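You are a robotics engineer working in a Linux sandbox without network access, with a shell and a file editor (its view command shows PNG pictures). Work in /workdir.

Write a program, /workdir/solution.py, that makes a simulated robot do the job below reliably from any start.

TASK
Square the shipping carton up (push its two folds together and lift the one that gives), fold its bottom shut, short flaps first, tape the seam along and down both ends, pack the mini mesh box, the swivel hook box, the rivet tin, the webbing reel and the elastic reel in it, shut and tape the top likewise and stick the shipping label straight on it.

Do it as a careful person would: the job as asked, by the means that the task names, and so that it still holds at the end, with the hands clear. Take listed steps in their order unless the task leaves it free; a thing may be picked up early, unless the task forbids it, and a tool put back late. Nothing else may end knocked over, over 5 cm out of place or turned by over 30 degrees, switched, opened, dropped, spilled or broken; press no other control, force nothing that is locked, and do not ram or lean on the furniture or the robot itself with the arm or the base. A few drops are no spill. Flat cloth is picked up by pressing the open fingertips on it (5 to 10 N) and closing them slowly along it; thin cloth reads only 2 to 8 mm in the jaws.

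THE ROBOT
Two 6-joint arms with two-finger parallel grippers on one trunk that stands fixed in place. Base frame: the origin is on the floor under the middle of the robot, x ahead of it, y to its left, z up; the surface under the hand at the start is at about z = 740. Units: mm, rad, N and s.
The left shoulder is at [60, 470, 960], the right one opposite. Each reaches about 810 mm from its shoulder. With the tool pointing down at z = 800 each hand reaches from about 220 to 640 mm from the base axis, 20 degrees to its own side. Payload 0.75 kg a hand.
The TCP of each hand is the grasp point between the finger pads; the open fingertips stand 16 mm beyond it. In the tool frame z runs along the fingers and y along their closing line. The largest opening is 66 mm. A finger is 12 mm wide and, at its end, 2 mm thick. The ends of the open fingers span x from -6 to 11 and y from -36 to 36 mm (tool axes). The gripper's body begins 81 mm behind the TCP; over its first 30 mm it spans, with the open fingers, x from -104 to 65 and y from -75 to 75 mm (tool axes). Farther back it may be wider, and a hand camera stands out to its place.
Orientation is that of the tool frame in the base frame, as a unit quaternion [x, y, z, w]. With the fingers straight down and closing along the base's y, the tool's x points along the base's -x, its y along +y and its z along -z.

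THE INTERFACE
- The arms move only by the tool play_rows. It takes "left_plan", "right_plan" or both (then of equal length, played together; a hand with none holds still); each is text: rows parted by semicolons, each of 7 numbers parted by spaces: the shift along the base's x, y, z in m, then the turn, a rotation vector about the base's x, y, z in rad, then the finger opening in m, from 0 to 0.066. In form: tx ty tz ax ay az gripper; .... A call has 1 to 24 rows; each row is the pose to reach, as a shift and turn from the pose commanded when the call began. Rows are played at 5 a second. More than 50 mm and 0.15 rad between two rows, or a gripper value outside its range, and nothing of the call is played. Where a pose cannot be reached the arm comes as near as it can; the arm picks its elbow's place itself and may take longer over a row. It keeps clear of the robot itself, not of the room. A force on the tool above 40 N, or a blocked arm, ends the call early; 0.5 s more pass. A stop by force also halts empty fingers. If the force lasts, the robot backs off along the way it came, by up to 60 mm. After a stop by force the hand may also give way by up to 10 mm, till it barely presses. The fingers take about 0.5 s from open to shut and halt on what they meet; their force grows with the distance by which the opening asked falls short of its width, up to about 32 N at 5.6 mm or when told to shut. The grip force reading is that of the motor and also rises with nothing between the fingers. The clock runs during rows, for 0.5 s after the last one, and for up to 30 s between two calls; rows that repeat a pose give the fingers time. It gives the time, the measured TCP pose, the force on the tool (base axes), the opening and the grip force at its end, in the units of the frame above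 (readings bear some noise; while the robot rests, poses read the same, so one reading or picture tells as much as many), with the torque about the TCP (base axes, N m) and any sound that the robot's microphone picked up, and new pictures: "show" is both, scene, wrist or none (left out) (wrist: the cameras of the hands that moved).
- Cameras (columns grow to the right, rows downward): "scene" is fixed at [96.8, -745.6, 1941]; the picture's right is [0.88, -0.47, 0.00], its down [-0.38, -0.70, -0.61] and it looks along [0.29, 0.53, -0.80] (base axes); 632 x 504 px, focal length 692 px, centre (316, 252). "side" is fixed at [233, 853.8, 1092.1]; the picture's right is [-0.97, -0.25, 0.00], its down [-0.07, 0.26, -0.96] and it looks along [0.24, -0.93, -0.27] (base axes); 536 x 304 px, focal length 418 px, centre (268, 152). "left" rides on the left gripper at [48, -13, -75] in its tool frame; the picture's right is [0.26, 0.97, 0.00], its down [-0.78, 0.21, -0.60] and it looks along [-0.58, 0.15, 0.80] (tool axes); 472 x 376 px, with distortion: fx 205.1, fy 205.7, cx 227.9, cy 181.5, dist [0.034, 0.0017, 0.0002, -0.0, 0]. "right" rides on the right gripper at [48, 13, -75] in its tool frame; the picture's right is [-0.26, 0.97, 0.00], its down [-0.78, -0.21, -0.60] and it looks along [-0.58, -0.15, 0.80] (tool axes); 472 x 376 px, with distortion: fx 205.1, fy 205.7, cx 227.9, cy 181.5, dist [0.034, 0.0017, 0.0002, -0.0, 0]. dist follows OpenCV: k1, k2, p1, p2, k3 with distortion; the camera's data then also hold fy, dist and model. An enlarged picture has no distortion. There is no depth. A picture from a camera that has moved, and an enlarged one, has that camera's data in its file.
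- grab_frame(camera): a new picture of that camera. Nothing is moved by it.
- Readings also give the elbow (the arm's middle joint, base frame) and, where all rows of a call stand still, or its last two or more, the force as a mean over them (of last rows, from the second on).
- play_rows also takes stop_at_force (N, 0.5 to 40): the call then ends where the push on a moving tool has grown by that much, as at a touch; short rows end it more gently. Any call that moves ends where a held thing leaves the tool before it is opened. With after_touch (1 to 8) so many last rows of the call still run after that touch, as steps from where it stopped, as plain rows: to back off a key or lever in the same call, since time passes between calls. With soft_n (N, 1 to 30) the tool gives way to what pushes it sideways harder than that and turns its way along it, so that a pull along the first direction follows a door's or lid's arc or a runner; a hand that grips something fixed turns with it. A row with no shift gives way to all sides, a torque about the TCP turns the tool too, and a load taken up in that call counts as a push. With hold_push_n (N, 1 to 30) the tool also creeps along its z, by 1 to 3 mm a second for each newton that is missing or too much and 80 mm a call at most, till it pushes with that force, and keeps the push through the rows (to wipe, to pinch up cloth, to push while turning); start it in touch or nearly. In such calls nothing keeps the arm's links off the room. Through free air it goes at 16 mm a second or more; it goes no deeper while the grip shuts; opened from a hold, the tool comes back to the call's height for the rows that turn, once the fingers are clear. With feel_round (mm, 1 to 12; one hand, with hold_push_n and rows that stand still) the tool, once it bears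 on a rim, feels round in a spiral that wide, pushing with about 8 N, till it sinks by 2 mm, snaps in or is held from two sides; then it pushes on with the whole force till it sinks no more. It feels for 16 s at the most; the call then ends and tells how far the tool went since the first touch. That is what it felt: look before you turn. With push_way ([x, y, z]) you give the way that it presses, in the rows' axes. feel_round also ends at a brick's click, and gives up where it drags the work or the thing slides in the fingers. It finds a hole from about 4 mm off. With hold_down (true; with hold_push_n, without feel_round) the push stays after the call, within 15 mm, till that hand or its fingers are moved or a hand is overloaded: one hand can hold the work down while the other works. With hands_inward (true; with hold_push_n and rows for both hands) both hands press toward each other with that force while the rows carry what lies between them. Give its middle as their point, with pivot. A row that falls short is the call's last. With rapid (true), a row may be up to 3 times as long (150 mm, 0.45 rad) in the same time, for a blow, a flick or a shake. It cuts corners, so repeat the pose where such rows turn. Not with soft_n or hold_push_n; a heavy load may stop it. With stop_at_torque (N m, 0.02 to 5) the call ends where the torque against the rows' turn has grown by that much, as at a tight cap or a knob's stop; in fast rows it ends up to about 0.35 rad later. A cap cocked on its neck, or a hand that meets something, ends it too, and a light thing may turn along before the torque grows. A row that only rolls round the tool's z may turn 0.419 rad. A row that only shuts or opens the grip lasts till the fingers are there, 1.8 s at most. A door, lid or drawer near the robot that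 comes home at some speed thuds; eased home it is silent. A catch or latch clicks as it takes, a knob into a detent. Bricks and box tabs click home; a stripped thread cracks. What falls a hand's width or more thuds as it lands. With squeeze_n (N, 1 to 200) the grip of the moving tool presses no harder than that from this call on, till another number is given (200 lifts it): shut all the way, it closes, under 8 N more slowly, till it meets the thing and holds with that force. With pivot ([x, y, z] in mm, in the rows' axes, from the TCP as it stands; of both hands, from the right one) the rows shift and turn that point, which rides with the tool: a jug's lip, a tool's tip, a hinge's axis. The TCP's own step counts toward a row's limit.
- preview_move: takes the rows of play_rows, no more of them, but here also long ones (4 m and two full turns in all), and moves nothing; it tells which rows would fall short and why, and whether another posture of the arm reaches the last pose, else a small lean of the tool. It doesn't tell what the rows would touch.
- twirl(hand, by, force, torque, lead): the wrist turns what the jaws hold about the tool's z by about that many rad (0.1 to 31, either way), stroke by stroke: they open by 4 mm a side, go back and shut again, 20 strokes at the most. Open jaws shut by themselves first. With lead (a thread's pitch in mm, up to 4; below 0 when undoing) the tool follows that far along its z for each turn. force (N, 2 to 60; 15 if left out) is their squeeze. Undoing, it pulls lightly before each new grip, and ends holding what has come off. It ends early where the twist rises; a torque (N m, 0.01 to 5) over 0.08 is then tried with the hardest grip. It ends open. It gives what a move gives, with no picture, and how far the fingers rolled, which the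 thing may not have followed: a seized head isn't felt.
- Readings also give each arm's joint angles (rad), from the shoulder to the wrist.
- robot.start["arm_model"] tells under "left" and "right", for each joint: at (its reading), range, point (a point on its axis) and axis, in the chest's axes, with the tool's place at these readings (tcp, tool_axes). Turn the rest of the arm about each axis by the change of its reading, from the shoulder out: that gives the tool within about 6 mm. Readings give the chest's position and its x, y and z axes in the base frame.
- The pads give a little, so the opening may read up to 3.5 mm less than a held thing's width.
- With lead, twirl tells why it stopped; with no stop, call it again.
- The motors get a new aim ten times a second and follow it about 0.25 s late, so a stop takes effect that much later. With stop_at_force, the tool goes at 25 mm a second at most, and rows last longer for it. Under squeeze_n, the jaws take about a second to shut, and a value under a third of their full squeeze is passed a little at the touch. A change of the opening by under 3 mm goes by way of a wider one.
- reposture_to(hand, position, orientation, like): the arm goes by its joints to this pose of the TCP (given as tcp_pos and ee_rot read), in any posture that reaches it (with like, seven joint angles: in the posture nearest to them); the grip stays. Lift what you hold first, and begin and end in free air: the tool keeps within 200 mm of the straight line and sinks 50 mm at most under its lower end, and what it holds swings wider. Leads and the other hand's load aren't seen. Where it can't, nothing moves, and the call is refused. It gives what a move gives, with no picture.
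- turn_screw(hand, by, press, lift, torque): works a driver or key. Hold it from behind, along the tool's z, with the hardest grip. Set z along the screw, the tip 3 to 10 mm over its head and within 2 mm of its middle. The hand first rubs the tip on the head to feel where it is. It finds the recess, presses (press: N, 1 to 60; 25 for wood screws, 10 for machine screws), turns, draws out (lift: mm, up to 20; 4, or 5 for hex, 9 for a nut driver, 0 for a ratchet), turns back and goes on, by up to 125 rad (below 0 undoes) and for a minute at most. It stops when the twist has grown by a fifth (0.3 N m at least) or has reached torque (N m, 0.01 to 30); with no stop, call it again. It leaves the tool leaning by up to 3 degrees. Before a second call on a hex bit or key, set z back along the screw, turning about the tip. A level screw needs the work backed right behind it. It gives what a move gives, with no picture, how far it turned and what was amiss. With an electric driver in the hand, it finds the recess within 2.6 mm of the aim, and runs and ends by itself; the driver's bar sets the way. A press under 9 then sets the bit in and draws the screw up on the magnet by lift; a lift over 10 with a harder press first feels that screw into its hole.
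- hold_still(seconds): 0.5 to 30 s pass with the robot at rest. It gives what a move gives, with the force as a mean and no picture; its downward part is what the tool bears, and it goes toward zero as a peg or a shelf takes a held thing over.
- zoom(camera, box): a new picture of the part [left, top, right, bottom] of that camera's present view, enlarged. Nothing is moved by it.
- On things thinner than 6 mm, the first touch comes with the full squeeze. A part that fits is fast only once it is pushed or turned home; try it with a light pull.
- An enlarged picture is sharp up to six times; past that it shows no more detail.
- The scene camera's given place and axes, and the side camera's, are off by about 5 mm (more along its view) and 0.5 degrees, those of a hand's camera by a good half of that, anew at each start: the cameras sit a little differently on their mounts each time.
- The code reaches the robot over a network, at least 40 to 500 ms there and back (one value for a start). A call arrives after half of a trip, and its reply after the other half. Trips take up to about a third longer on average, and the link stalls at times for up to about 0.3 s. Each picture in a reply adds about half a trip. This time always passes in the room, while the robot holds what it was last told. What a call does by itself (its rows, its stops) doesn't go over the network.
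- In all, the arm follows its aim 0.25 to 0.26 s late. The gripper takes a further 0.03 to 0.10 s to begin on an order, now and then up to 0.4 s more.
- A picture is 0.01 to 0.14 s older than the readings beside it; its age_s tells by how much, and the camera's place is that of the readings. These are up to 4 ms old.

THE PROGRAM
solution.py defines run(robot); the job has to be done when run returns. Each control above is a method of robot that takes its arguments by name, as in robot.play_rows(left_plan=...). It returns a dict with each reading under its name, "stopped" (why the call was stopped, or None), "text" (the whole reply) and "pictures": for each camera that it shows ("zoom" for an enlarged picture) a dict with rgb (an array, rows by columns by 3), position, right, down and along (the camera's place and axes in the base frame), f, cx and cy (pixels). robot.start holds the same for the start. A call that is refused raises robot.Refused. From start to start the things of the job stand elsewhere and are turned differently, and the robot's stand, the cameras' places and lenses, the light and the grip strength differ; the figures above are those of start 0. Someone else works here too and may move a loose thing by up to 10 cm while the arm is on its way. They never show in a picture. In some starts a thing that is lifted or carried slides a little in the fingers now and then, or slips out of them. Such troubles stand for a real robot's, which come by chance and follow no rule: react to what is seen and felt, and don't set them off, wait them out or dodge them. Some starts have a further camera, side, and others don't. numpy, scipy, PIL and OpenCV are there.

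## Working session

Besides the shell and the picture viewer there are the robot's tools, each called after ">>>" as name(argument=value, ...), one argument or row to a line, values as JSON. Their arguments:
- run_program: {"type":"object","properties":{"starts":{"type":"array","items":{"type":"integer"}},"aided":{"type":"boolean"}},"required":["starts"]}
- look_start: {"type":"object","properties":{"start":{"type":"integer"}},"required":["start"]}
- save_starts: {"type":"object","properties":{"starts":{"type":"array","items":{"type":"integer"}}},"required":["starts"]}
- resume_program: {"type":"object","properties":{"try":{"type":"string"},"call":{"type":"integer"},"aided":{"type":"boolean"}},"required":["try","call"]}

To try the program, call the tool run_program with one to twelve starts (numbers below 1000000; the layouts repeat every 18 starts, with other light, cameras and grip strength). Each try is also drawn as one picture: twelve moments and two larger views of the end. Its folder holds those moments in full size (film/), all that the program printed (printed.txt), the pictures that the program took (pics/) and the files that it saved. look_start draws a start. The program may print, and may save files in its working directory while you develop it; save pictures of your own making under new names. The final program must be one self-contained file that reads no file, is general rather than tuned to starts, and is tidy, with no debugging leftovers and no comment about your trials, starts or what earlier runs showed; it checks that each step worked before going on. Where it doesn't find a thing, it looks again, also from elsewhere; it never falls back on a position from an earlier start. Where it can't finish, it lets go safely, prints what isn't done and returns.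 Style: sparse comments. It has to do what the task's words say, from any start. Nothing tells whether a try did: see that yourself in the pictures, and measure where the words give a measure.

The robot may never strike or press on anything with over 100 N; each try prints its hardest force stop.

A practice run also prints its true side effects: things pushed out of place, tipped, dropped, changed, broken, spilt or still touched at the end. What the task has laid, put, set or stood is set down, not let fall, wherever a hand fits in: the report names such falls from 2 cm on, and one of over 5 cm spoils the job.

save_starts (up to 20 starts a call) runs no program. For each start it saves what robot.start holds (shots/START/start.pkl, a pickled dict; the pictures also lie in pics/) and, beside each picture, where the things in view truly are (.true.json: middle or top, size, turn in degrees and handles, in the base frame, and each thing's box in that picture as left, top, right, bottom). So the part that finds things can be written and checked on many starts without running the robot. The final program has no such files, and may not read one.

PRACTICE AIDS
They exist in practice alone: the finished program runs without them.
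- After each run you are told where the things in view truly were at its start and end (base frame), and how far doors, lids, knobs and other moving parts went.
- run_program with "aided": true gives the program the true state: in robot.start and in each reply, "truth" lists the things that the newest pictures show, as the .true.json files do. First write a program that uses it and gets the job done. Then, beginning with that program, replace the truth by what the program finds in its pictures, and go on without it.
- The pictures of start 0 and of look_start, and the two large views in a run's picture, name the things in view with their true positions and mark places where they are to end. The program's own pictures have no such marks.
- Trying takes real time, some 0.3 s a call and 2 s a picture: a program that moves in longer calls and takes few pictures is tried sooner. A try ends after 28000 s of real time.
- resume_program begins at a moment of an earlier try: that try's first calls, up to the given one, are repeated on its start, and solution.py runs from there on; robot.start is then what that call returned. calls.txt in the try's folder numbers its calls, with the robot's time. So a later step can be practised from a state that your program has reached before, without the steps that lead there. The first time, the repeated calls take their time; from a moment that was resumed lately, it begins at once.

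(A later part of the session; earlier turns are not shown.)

View /workdir/v/a.png

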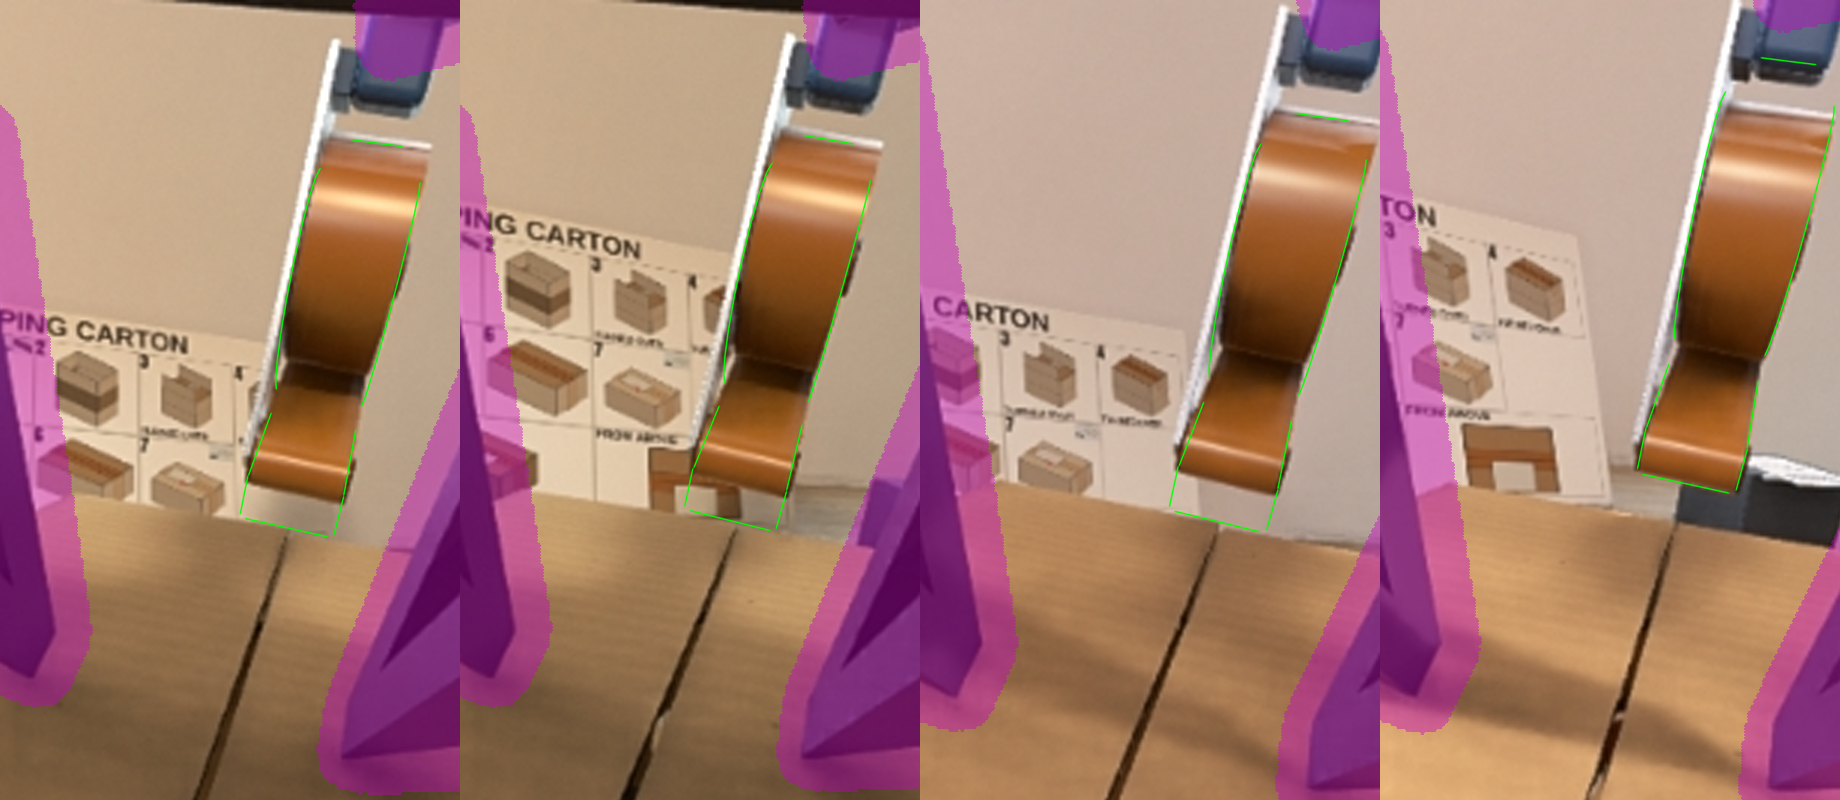

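```bash
cd /workdir && wc -l src/*.py && cat src/f_carton.py
```

```text
  211 src/a_geom.py
  277 src/b_motion.py
  126 src/c_shapes.py
  296 src/d_sight.py
   81 src/e_find.py
  488 src/f_carton.py
  114 src/g_tape.py
  144 src/h_pack.py
   11 src/z_run.py
 1748 total


# ---------------------------------------------------------------- the job

BOTTOM_UP, UPRIGHT = flat(362, -20, rad(-30), 924), flat(362, 0, rad(-33), 841)
# width, height, depth of the grip, tilt of the hand, and the place in the carton: along, across, floor
PACKING = {'swivel hook box': (48, 26, 18, 8, -26, -10, 748), 'rivet tin': (52, 24, 17, 8, 26, -10, 748),
           'mini mesh box': (52, 36, 22, 4, 0, 0, 744), 'webbing reel': (56, 30, 20, 8, 0, -31, 780),
           'elastic reel': (52, 42, 20, 0, 0, 31, 780)}
FLAPS = ('left', 'near', 'right', 'far')


def together(rows):
    """Turns a list of moves into one move along all of them."""
    return {key: [row[key] for row in rows] for key in rows[0]}


def corner(h, tilt, u, z):
    """The hand leaning outward, with the inner corner of its fingertips at u, z."""
    R = frame(lean(tilt, 90 - 90 * SIDE[h]), SIDE[h] * Y)
    return tips([u, 0, z] + 5 * R[:, 0], R)


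def poke(K, h, x, z, y):
    """The shut hand at its short flap, x inward of the crease, leaning clear of the long flaps."""
    return K @ tips([-SIDE[h] * (122 - x), y, z], Rx(rad(20)) @ frame(lean(8, 90 - 90 * SIDE[h]), -X))


def on_walls(M, turn, gap, steep):
    """The hands on the long walls at M; the left one turns the carton about the right one's fingertips."""
    along = lean(48, -60) if steep else lean(np.interp(turn, [0, 90, 180], [60, 70, 125]), -90)
    R = Ry(-rad(turn)) @ frame(along, np.cross(Y, along) if steep else -X)
    tilt, azimuth = (38, 112) if steep else (55, 125)
    return dict(left=M @ touch((89 + gap) * Y, Y, R[:, 2], R[:, 1]),
                right=M @ touch(-(89 + gap) * Y, -Y, lean(tilt, azimuth), Rz(rad(azimuth)) @ Y))


def on_flap(K, h, angle, r, u, opening=0):
    """The hand outside its long flap, r from the crease; open fingers straddle the flap."""
    normal = Rx(SIDE[h] * rad(angle)) @ Y * SIDE[h]
    p = [u, SIDE[h] * (87 - r * np.sin(rad(angle))) - opening / 2, 4 + r * np.cos(rad(angle))] + 2 * normal
    return K @ (touch(p, normal, lean(33, 0), Y) if h == 'left' else touch(p, normal, lean(42, 127), X))


def beside(K, z):
    """The left hand on the far flap, out of the tape gun's lane."""
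    return K @ touch([10, 58, z], Z, lean(38, -80), Rz(rad(-80)) @ Y)


def handle(angle, x=-198):
    """The hand on the gun's handle, leaning toward the roller."""
    return pose([x, 33.5, 2], frame(lean(angle, 0), -Y))


def tipped(G, pitch, roll, lift=0):
    """The gun that lay at G, tipped up over the end of its roller."""
    R = G[:3, :3] @ Ry(rad(pitch)) @ Rx(rad(roll))
    return pose(apply(G, -29 * Z) + Z * (12 * np.sqrt(1 - R[2, 2] ** 2) + lift) + 29 * R[:, 2], R)


def gun_at(K, u, z, slant):
    """The gun on the seam's lane with its roller at u, z."""
    return K @ pose([u, 0, z], Ry(np.pi / 2 - rad(slant)) @ Rx(np.pi / 2))


def airway(G, K, side):
    """The gun's way from its roller's end to the far end of the carton, turning one way round or the other."""
    end = gun_at(K, 230, BOTTOM_UP[2, 3] - K[2, 3], 10)
    way = [tipped(G, 52, 10 * side), tipped(G, 62, 30 * side, 5), shift(tipped(G, 68, 60 * side, 70), -50 * X)]
    if side < 0:
        way += [pose(blend(shift(way[2], [-40, 0, 40]), end, t)[:3, 3], Rz(turn) @ end[:3, :3]) for t, turn in ((.3, -1.8), (.7, -.9))]
    return way + [end]


def within_reach(p, azimuth, tilt):
    """The left hand over p, tilted toward its camera's azimuth, and rolled as far as the arm's reach needs."""
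    R = Rz(azimuth) @ frame(lean(tilt, 180), -Y)
    way = np.sign((shoulder('left') - p) @ R[:, 1])
    options = [tips(p, R @ Rx(way * rad(roll))) for roll in range(0, 40, 2)]
    return min(options, key=lambda T: max(stretch('left', T), 560))


def pinch(L, depth, skew):
    """The hand on the free end of the label at L."""
    return L @ tips([depth - 57, 0, 0], frame(lean(50, 0), -lean(140, 0)) @ Ry(rad(skew)))


class Job(Finder):
    def steps(self):
        return [('finding the things', self.survey), ('making room', self.make_room), ('squaring the carton', self.square),
                ('standing it on end', self.stand), ('folding the short bottom flaps', self.fold_short),
                ('folding the long bottom flaps', self.crack_long), ('taping the bottom', self.seal),
                ('turning the carton over', self.turn_over), ('spreading the long top flaps', self.spread_long),
                ('packing', self.pack), ('folding the short top flaps', self.fold_short),
                ('folding the long top flaps', self.gather_long), ('taping the top', self.seal),
                ('labelling', self.label), ('putting the tray back', self.return_tray)]

    def survey(self):
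        for h in SIDE:
            self.sight_fingers(h, self.robot.start['pictures'][h])
        self.obstacles['unseen'] = pose([500, 0, 0]), [400, 900, 835]
        self.swing('right', self.viewpoint('right', np.array([480, -350, 770]), 10, 70, 440))
        self.discover('kit', 'left', flat(530, 350, 0), 230, 180,
                      [('left', how) for how in ((-75, 50, 300, 40), (60, 50, 300, 0), (-10, 80, 280, -60))])
        self.discover('gun', 'right', flat(550, -420, 0, 769), 200, 60,
                      [('right', how) for how in ((75, 55, 300, -40), (-55, 55, 300, 0), (10, 85, 280, 60))])
        self.discover('label', 'right', flat(660, -370, 0, 815), 160, 60, [('right', (10, 50, 260, 0))])
        self.discover('flat carton', 'left', flat(410, 40, rad(-95)), 170, 40,
                      [('left', (-80, 55, 380, 0)), ('right', (80, 55, 380, 0)), ('right', (50, 65, 400, -50))])
        for camera in self.fixed:
            self.locate('flat carton', [self.view(camera)], 20, 3)
        del self.obstacles['unseen']
        self.home = {name: self.place(name) for name in ('kit', 'gun')}

    def make_room(self):
        """Draws the tray within reach and out of the way, and the flat carton between the hands."""
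        fold = max(apply(self.place('gun'), [-107, 58, 0])[1] + 122, -215)
        corners, items = lattice([-110, -135, 0], [110, 135, 0], 300), np.array([[*p, 0] for p in KIT.values()])

        def fits(T, spare):
            return (apply(T, corners)[:, 1].min() > fold + 440 + spare
                    and norm((apply(T, items) - shoulder('left'))[:, :2], axis=1).max() < 570 - 2 * spare)

        for _ in range(4):
            if fits(self.place('kit'), 0):
                break
            goals = [shift(self.place('kit'), d) for d in sorted(lattice([-300, 0, 0], [0, 250, 0], 10), key=norm)]
            self.slide('kit', next(T for T in goals if fits(T, 20)))
        self.drag_carton(flat(385, fold + 290, -np.pi / 2))

    def rim_grip(self, T, goal):
        """The grip on the tray's rim from which it follows best."""
        way = unit(goal[:3, 3] - T[:3, 3]) @ T[:3, :3]
        grips = [(normal * reach + np.cross(Z, normal) * t, normal) for axis, reach, half in ((X, 108, 105), (Y, 133, 80))
                 for normal in (axis, -axis) for t in np.linspace(-half, half, 9)]
        others = [box for name, box in self.obstacles.items() if 'carton' in name]
        for p, normal in sorted(grips, key=lambda g: abs(np.cross(g[0], way)[2]) + 70 * (g[0] @ way < 0)):
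            if any(clearance(apply(M, [p + Z * 3]), box) < 18 for M in (T, goal) for box in others):
                continue
            options = [tips(p + Z * 3, frame(-Z - .36 * normal, s * normal)) for s in (1, -1)]
            G = max(options, key=lambda G: comfort('left', [up(T @ G, 70), T @ G, goal @ G]))
            path = [up(T @ G, 70), T @ G, goal @ G]
            if comfort('left', path) > .12 and max(stretch('left', M) for M in path) < 570 and all(
                    clearance(apply(M, PALM), box) > 10 for M in path for name, box in self.obstacles.items()):
                return G
        raise Failed('the tray cannot be gripped')

    def slide(self, name, goal):
        def paths(T):
            G = self.rim_grip(T, goal)
            return dict(left=[up(T @ G, 70), T @ G, goal @ G])

        above, start, end = self.approach(name, paths)['left']
        self.go('left', above, 18)
        z = self.feel(dict(left=start))['left'] + 2
        self.go('left', up(start, z), step=6, press=SIDE)
        self.go('left', grip=0, hold=5, squeeze_n=14, press=SIDE)
        self.go('left', up(end, z), step=10, turn=.03, press=SIDE)
        self.go('left', self.tcp('left'), press=SIDE)
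        self.go('left', grip=16, hold=2, squeeze_n=200, press=SIDE)
        self.go('left', back(self.tcp('left'), 70))
        self.expect(name, goal, LOOSE)
        self.seek(name, 'left', span=200, turn=45)

    def drag_carton(self, goal):
        def paths(C):
            stops = [up(C, 110)] + [blend(C, goal, t) for t in (0, .33, .67, 1)] + [up(goal, 110)]
            return {h: easiest(h, [[M @ touch([u, 0, 12], Z, lean(tilt, 90 - 60 * SIDE[h]), SIDE[h] * Y) for M in stops]
                                   for tilt in (10, 20, 0, 30)]) for h, u in (('left', -60), ('right', 230))}

        for _ in range(3):
            if np.all(np.array(apart(self.place('flat carton'), goal)) < [12, .06]):
                return
            ways, down = self.approach('flat carton', paths), dict(fl=-4 * Z, fr=-4 * Z, hold_push_n=4, push_way=[0, 0, -1])
            self.move(**{h: up(way[1], 5) for h, way in ways.items()}, gl=0, gr=0, step=25)
            self.move(hold=6, **down)
            self.move(**{h: [up(T, (self.tcp(h) - way[1])[2, 3]) for T in way[2:5]] for h, way in ways.items()}, step=10, **down)
            self.move(**{h: up(self.tcp(h), 110) for h in SIDE}, fl=0, fr=0)
            self.move(gl=66, gr=66, hold=1)
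            self.expect('flat carton', goal, LOOSE)
            if not self.find('flat carton', [self.view(h) for h in SIDE]):
                self.seek('flat carton', 'right')

    def square(self):
        for height in (6.3, 4.5, 8, 6.3, 3, 9.5):
            if self.open_up(height):
                break
        else:
            raise Failed('the carton does not open')
        self.seek('tube', 'right', [(20, 40, 400, 0), *LOOKS], span=50, turn=15)

    def open_up(self, height):
        """Pushes the folds together, the right fingertips this far off the table, and lifts the right fold over the left."""
        def resting(h, tilt, u, z=0):
            return corner(h, tilt, u, 10 * np.sin(rad(tilt)) + z)

        ways = self.approach('flat carton', lambda C: {h: [up(C @ resting(h, tilt, u), 90), C @ resting(h, tilt, u)]
                                                       for h, tilt, u in (('left', 20, -130), ('right', 18, 300))})
        C = self.place('flat carton')
        end, u = flat(380, -55, -np.pi / 2), C[:3, 0]
        self.move(**{h: up(way[1], 50) for h, way in ways.items()}, gl=0, gr=0)
        table = self.feel({h: way[1] for h, way in ways.items()})

        def stop(C, tilt, z=0):
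            return up(C @ resting('left', tilt, -130, z), table['left'])

        def pusher(u, z=0):
            return up(C @ resting('right', 18, u, height + z), table['right'])

        def ridge(C, angle, tilt):
            return up(C @ corner('right', tilt, 110 + 170 * np.cos(rad(angle)), 4 + 168 * np.sin(rad(angle))), table['right'])

        def pinched(C, angle, tilt, z=0):
            across = C[:3, :3] @ unit([240 + 170 * np.cos(rad(angle)), 0, 168 * np.sin(rad(angle))])
            return dict(left=stop(C, tilt, z), right=ridge(C, angle, 18 + .2 * angle),
                        fl=8.5 * across if z else 8.5 * C[:3, 0] - 4 * Z, fr=-8.5 * across)

        self.move(left=stop(C, 20), right=pusher(300), fl=-4 * Z, step=6)
        self.settle(right=pusher(300), tol=.8)
        self.move(right=pusher(274), step=6, press=SIDE)
        self.move(right=pusher(280), fl=16 * u - 6 * Z, fr=-16 * u)
        self.move(right=pusher(276, 35), fl=11 * u - 6 * Z, fr=-11 * u, step=6)
        self.move(**together([pinched(C, 30, 24), pinched(C, 45, 28)]), step=12)
        span = apply(self.tcp('right'), TIP) - apply(self.tcp('left'), TIP)
        if not 345 < norm(span) < 403:
            self.move(right=[pusher(285, 40), pusher(290)], fl=4 * u - 4 * Z, fr=-4 * u, step=12)
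            self.move(left=stop(C, 20, 3), right=pusher(305), fl=0, fr=0, step=10, press=SIDE)
            self.move(**{h: way[0] for h, way in ways.items()})
            return False
        self.move(**together([pinched(blend(C, end, t), 45, 28, 3) for t in (0, .33, .67, 1)] + [pinched(end, 45, 30)]), step=15)
        self.move(**together([pinched(end, 60, 38), pinched(end, 75, 45), pinched(end, 88, 48)]), step=12)

        def bearing(slant, force):
            return end[:3, :3] @ lean(slant, 180) * force

        self.move(left=stop(end, 48, 3), right=ridge(end, 92, 30), fl=0, fr=bearing(25, 13), press=SIDE)
        self.move(left=[shift(stop(end, 48, 20), 40 * Y), shift(stop(end, 20, 150), 170 * Y)])
        self.move(right=[ridge(end, angle, 20) for angle in (105, 125, 146)], fr=[bearing(20, 10), bearing(10, 7), bearing(0, 6)],
                  step=12)
        self.wait(10)
        self.move(right=[ridge(end, angle, 20) for angle in (130, 115, 100)] + [end @ corner('right', 20, 130, 210)],
                  fr=[bearing(10, 4), bearing(15, 3), bearing(15, 1), 0 * Z], step=15)
        self.move(right=end @ corner('right', 20, 190, 250))
        del self.obstacles['flat carton']
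        self.expect('tube', shift(end, 10 * Y), LOOSE + [8], [np.pi / 2])
        self.mind('tube')
        return True

    def wait(self, seconds):
        self.last = self.robot.hold_still(seconds=seconds)

    def stand(self):
        """Takes the carton by its end walls, turns its bottom up and sets it on the bench."""
        C, angle = self.place('tube'), self.belief['tube'][6]
        first = C @ pose([104 / np.tan(angle), 0, 108])
        upright, last = C @ pose([0, 21, 150]), BOTTOM_UP @ pose([0, 21, -46])

        def holding(M, turn, gap=0):
            out = (122 + min(gap, 16)) * X
            poses = dict(left=M @ pose(R=Rx(rad(90 - turn))) @ touch(-out, -X, lean(75 - turn / 6, 0), Y),
                         right=M @ touch(out, X, lean(60, 180 - 35 * (heading(M) - heading(C))), Y))
            return {h: back(T, max(gap - 16, 0)) for h, T in poses.items()}

        path = []
        for turn in range(0, 91, 15):
            M = blend(first, upright, turn / 90)
            M[2, 3] = TABLE + 136 * np.sin(rad(turn)) + 108 * np.cos(rad(turn)) + 15
            path.append(holding(M, turn))
        path += [holding(blend(upright, up(last, 12), t), 90) for t in (.25, .5, .75, 1)]
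        for h in SIDE:
            self.swing(h, holding(up(first, 90), 0, 45)[h], [holding(first, 0, 22)[h]] + [row[h] for row in path])
        self.move(**holding(first, 0, 22), gl=66, gr=0)
        self.settle(**holding(first, 0, 22))
        self.move(**holding(first, 0, 4), step=10)
        self.clasp([holding(first, 0)], hold=6)
        self.clasp(path, step=20)
        self.clasp([holding(up(last, -6), 90)], step=5)
        self.move(**holding(up(last, -2), 90, 16), fl=0, fr=0, step=8)
        self.move(**holding(up(last, 50), 90, 70))
        del self.obstacles['tube']
        self.bench = BOTTOM_UP
        self.expect('carton', self.bench, LOOSE + [8] * 6, np.zeros(6))
        self.mind('carton')
        self.see_carton()

    def clasp(self, rows, force=5, **options):
        """Moves both hands while they press toward each other."""
        inward = [force * unit(apply(row['right'], TIP) - apply(row['left'], TIP)) for row in rows]
        self.move(**together(rows), fl=inward, fr=[-f for f in inward], hold_push_n=force, hands_inward=True, **options)

    def see_carton(self, hands=SIDE, **flaps):
        """Finds the carton's pose and gives it with the flaps' angles (degrees); flaps: the angles to expect."""
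        for flap, angle in flaps.items():
            self.belief.x[self.belief.at['carton'][7 + FLAPS.index(flap)]] = rad(angle)
        self.mind('carton')
        views = [self.look(h, self.place('carton')[:3, 3], -60 * SIDE[h], 55, 340, 0) for h in hands]
        if not self.find('carton', views, 40, 12):
            self.seek('carton', 'right', span=110, turn=30)
        return self.place('carton'), dict(zip(FLAPS, deg(self.belief['carton'][7:])))

    def fold_short(self):
        """Bends both short flaps far in, so that they stay level when let go."""
        flaps = self.centre_carton()[1]
        for _ in range(4):
            for h in ('right', 'left'):
                if flaps[h] < 15:
                    self.crack_short(self.place('carton'), h)
            K = self.place('carton')
            ways = {h: [poke(K, h, *p) for p in ((-20, 70, 8), (25, 62, 10), (46, 30, 22), (42, 0, 32), (31, -49, 32))] for h in SIDE}
            for h, way in ways.items():
                self.swing(h, way[0], way[1:], 0)
            self.settle(**{h: way[0] for h, way in ways.items()})
            self.move(**ways, step=10, press=SIDE)
            self.wait(10)
            self.move(**{h: [poke(K, h, 42, z, 32) for z in (0, 30)] for h in SIDE}, step=6)
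            self.move(**{h: [poke(K, h, 30, 55, 24), poke(K, h, -35, 65, 8)] for h in SIDE}, step=30)
            self.see_carton(left=84, right=84)
            flaps = self.centre_carton()[1]
            if min(flaps['left'], flaps['right']) > 79:
                return
        raise Failed('the short flaps do not stay down')

    def crack_short(self, K, h):
        """Breaks a short flap's crease while the other hand backs the opposite wall."""
        other, u = OTHER[h], SIDE[h] * K[:3, 0]

        def backing(gap, z=-16):
            return poke(K, other, -10 - gap, z, 10) if h == 'left' else K @ touch([-124 - gap, 0, z], -X, lean(33, 0), Y)

        fold = [poke(K, h, x, z, 8) for x, z in ((-40, 65), (-25, 60), (-6, 60), (20, 55), (44, 42), (56, 16))]
        self.swing(other, backing(30, 50), [backing(0)], 60 * (h == 'right'))
        self.swing(h, fold[0], fold[1:], 0)
        self.move(**{h: fold[1], other: backing(20)})
        self.settle(**{h: fold[1], other: backing(20)})
        self.move(**{h: fold[2], other: backing(0)}, step=10, press=SIDE)
        self.move(**{h: fold[3:5], 'f' + h[0]: [5 * u, 6 * u], 'f' + other[0]: -4 * u}, step=8, press=SIDE)
        self.move(**{h: fold[5]}, fl=0, fr=0, step=10, press=SIDE)
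        self.move(**{h: fold[4::-2], other: [backing(20), backing(30, 50)]}, step=20)

    def crack_long(self):
        """Breaks the creases of the long flaps in turn, each against the other hand."""
        K = self.place('carton')
        v = K[:3, 1]

        def near(*angles, r=70):
            return [on_flap(K, 'right', angle, r, -20) for angle in angles]

        def far(*angles, r=64):
            return [on_flap(K, 'left', angle, r, -20, 54) for angle in angles]

        def off(poses, gap):
            return shift(poses[0], gap * v)

        self.swing('right', off(near(0, r=110), -18), near(0, 55), 0)
        self.swing('left', off(far(0, r=126), 14), far(0, r=36) + far(50), 54)
        self.move(left=off(far(0, r=36), 14), right=off(near(0), -18))
        self.settle(left=off(far(0, r=36), 14), right=off(near(0), -18))
        self.move(left=far(0, r=36), right=near(0), step=8, press=SIDE)
        self.move(right=near(20), fl=-8 * v, step=8, press=SIDE)
        self.move(right=near(40, 55), fl=-3 * v, step=8, press=SIDE)
        self.move(right=near(40, 15) + [off(near(0, r=60), -15), off(near(0, r=-12), -15)] + near(0, r=-12), fl=0, step=15,
                  press=SIDE)
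        self.move(left=[off(far(0, r=36), 8), off(far(0), 8)] + far(0), step=12, press=SIDE)
        self.move(left=far(20), fl=-7 * v, step=8, press=SIDE)
        self.move(left=far(40, 50), fl=-4 * v, step=8, press=SIDE)
        self.move(left=far(40, 10), fl=0, step=15, press=SIDE)
        self.move(left=far(10, r=125), right=[off(near(0, r=-12), -15), off(near(0, r=70), -30)])
        self.check_long(20)

    def gather_long(self):
        """Pushes both spread flaps in at once, so that the carton stays in its place."""
        K, flaps = self.place('carton'), deg(self.belief['carton'][[8, 10]])
        arcs = {h: [on_flap(K, h, a, 64, 30) for a in np.linspace(angle, 65, 6)] for h, angle in zip(('right', 'left'), flaps)}
        aside = {h: shift(arc[0], 28 * SIDE[h] * K[:3, 1]) for h, arc in arcs.items()}
        for h in SIDE:
            self.swing(h, up(aside[h], 90), [aside[h]] + arcs[h], 0)
        self.move(**aside)
        self.settle(**aside)
        self.move(**arcs, step=10, press=SIDE)
        self.wait(3)
        self.move(**{h: arc[4:1:-1] + [up(arc[2], 60)] for h, arc in arcs.items()}, step=15)
        self.check_long(15)

    def check_long(self, expected):
        if min(self.see_carton(near=expected, far=expected)[1][flap] for flap in ('near', 'far')) < 3:
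            raise Failed('a long flap has not folded')

    def shut_long(self):
        """Folds the long flaps down and leaves the left hand on both."""
        K, flaps = self.centre_carton()
        near, far = min(flaps['near'], 70), min(flaps['far'], 70)
        right = [on_flap(K, 'right', a, 62, 30) for a in np.linspace(near - 15, 90, 6)]
        left = [on_flap(K, 'left', a, 63, -20, 54) for a in np.linspace(far - 12, 90, 6)]
        backing = [on_flap(K, 'left', 0, r, -20, 66) for r in (115, 14)] if far < 40 else [up(left[0], 60)] * 2
        ready = dict(left=shift(backing[1], 7 * K[:3, 1]), right=right[0])
        self.swing('left', backing[0], backing + left + [beside(K, 35), beside(K, 5)], 66)
        self.swing('right', back(right[0], 60), right, 0)
        self.move(left=shift(backing[0], 7 * K[:3, 1]))
        self.move(**ready, step=25)
        self.settle(**ready)
        self.move(left=backing[1], press=SIDE)
        self.move(right=right[1:], step=10, press=SIDE)
        self.move(fr=-5 * Z)
        self.move(left=[ready['left'], shift(left[0], 5 * K[:3, 1])], gl=54, step=15)
        self.move(left=left[1:], step=10, press=SIDE)
        self.move(fl=-7 * Z)
        self.move(right=back(right[-1], 100), fr=0)
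        K, flaps = self.see_carton(['right'], near=90, far=90)
        if min(flaps['near'], flaps['far']) < 78:
            raise Failed('the long flaps do not shut')
        return K

    def carry_carton(self, stops):
        """Pinches the long walls and takes the carton to the bench through these stops (turn, height)."""
        K = self.place('carton')

        def holding(i, z=0, gap=0):
            M = blend(K, self.bench, np.clip((i - 1) / (len(stops) - 3), 0, 1))
            return on_walls(up(M, stops[i][1] + z - M[2, 3]), stops[i][0], gap, not stops[-1][0])

        last = len(stops) - 1
        path = [holding(i) for i in range(len(stops))]
        for h in SIDE:
            self.swing(h, holding(0, 50, 40)[h], [holding(0, 0, 20)[h]] + [row[h] for row in path], 66 * (h == 'left'))
        self.move(**holding(0, 0, 20))
        self.settle(**holding(0, 0, 20))
        self.move(**holding(0, 0, 3), step=10)
        self.clasp(path[:1], hold=6)
        self.clasp(path[1:last], step=25, turn=.14)
        self.clasp(path[last:], step=5)
        self.move(**holding(last, 4, 25), fl=0, fr=0, step=12)
        self.move(**holding(last, 100, 45))

    def centre_carton(self):
        """Puts the carton back on the bench where it has strayed; gives what see_carton gives."""
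        K, flaps = self.place('carton'), deg(self.belief['carton'][7:])
        if np.all(np.array(apart(K, self.bench)) < [26, .14]) or min(flaps) < -15:
            return K, dict(zip(FLAPS, flaps))
        self.carry_carton([(0, K[2, 3] - 55 + lift) for lift in (0, 8, 8, 8, 8, -3)])
        self.expect('carton', self.bench, LOOSE + [8] * 6, self.belief['carton'][6:])
        return self.see_carton()

    def turn_over(self):
        self.centre_carton()
        self.bench = UPRIGHT
        self.carry_carton([(0, 854), (0, 875), (15, 890), *((turn, 925) for turn in range(30, 151, 15)), (165, 875), (180, 850),
                           (180, 822), (180, 811)])
        self.expect('carton', self.bench, LOOSE + [8] * 6, [0, 0, 0, 0, 0, np.pi / 2])
        self.see_carton()

    def spread_long(self):
        """Bends the long flaps outward to let the hand in."""
        K = self.centre_carton()[0]
        v = K[:3, 1]

        def inside(h, angle, r=70, gap=0):
            normal = Rx(-SIDE[h] * rad(angle)) @ Y * -SIDE[h]
            p = [0, SIDE[h] * (87 + r * np.sin(rad(angle))), 4 + r * np.cos(rad(angle))] + (2 + gap) * normal
            return K @ touch(p, normal, lean(20 * (h == 'left'), 0), SIDE[h] * Y)

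        def bend(h):
            out, own, other = SIDE[h] * v, 'f' + h[0], 'f' + OTHER[h][0]
            self.go(h, inside(h, 0, 70, 14), step=15)
            self.move(**{h: inside(h, 0), other: -3 * Z}, step=6, press=SIDE)
            self.move(**{h: [inside(h, 10), inside(h, 20)], own: 6 * out, other: -5 * out - 4 * Z}, step=6, press=SIDE)
            self.move(**{h: [inside(h, a) for a in (40, 60, 80)], own: [f * out - 2 * Z for f in (2, 1, 0)],
                         other: -2 * out - 4 * Z}, step=8, press=SIDE)
            self.wait(5)
            self.move(**{h: [inside(h, 60), inside(h, 45)]}, fl=0, fr=0, step=10, press=SIDE)

        self.swing('right', inside('right', 0, 120, -4), [inside('right', 0), inside('right', 80)])
        self.move(right=inside('right', 0, 100, -4), gr=60)
        self.settle(right=inside('right', 0, 100, -4))
        self.move(right=inside('right', 0, 15, -4), step=15)
        self.move(gr=0, hold=4, press=SIDE)
        self.swing('left', inside('left', 0, 110), [inside('left', 0), inside('left', 80)])
        self.move(left=inside('left', 0, 100, 14), gl=0)
        self.settle(left=inside('left', 0, 100, 14))
        bend('left')
        self.move(gr=60, hold=3)
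        self.move(right=inside('right', 0, 105, -4))
        self.move(left=[inside('left', *p) for p in ((45, 70, 12), (0, 10, 12), (0, -12, 12), (0, -12, 2))], step=12, press=SIDE)
        self.move(right=inside('right', 0, 105, 14), gr=0, hold=2)
        bend('right')
        self.move(left=[inside('left', 0, 0, 8), inside('left', 0, 120, -20)], right=up(self.goal['right'], 70))
        flaps = self.see_carton(near=-40, far=-40)[1]
        if max(flaps['near'], flaps['far']) > -25:
            raise Failed('a long flap stays in the way')
```

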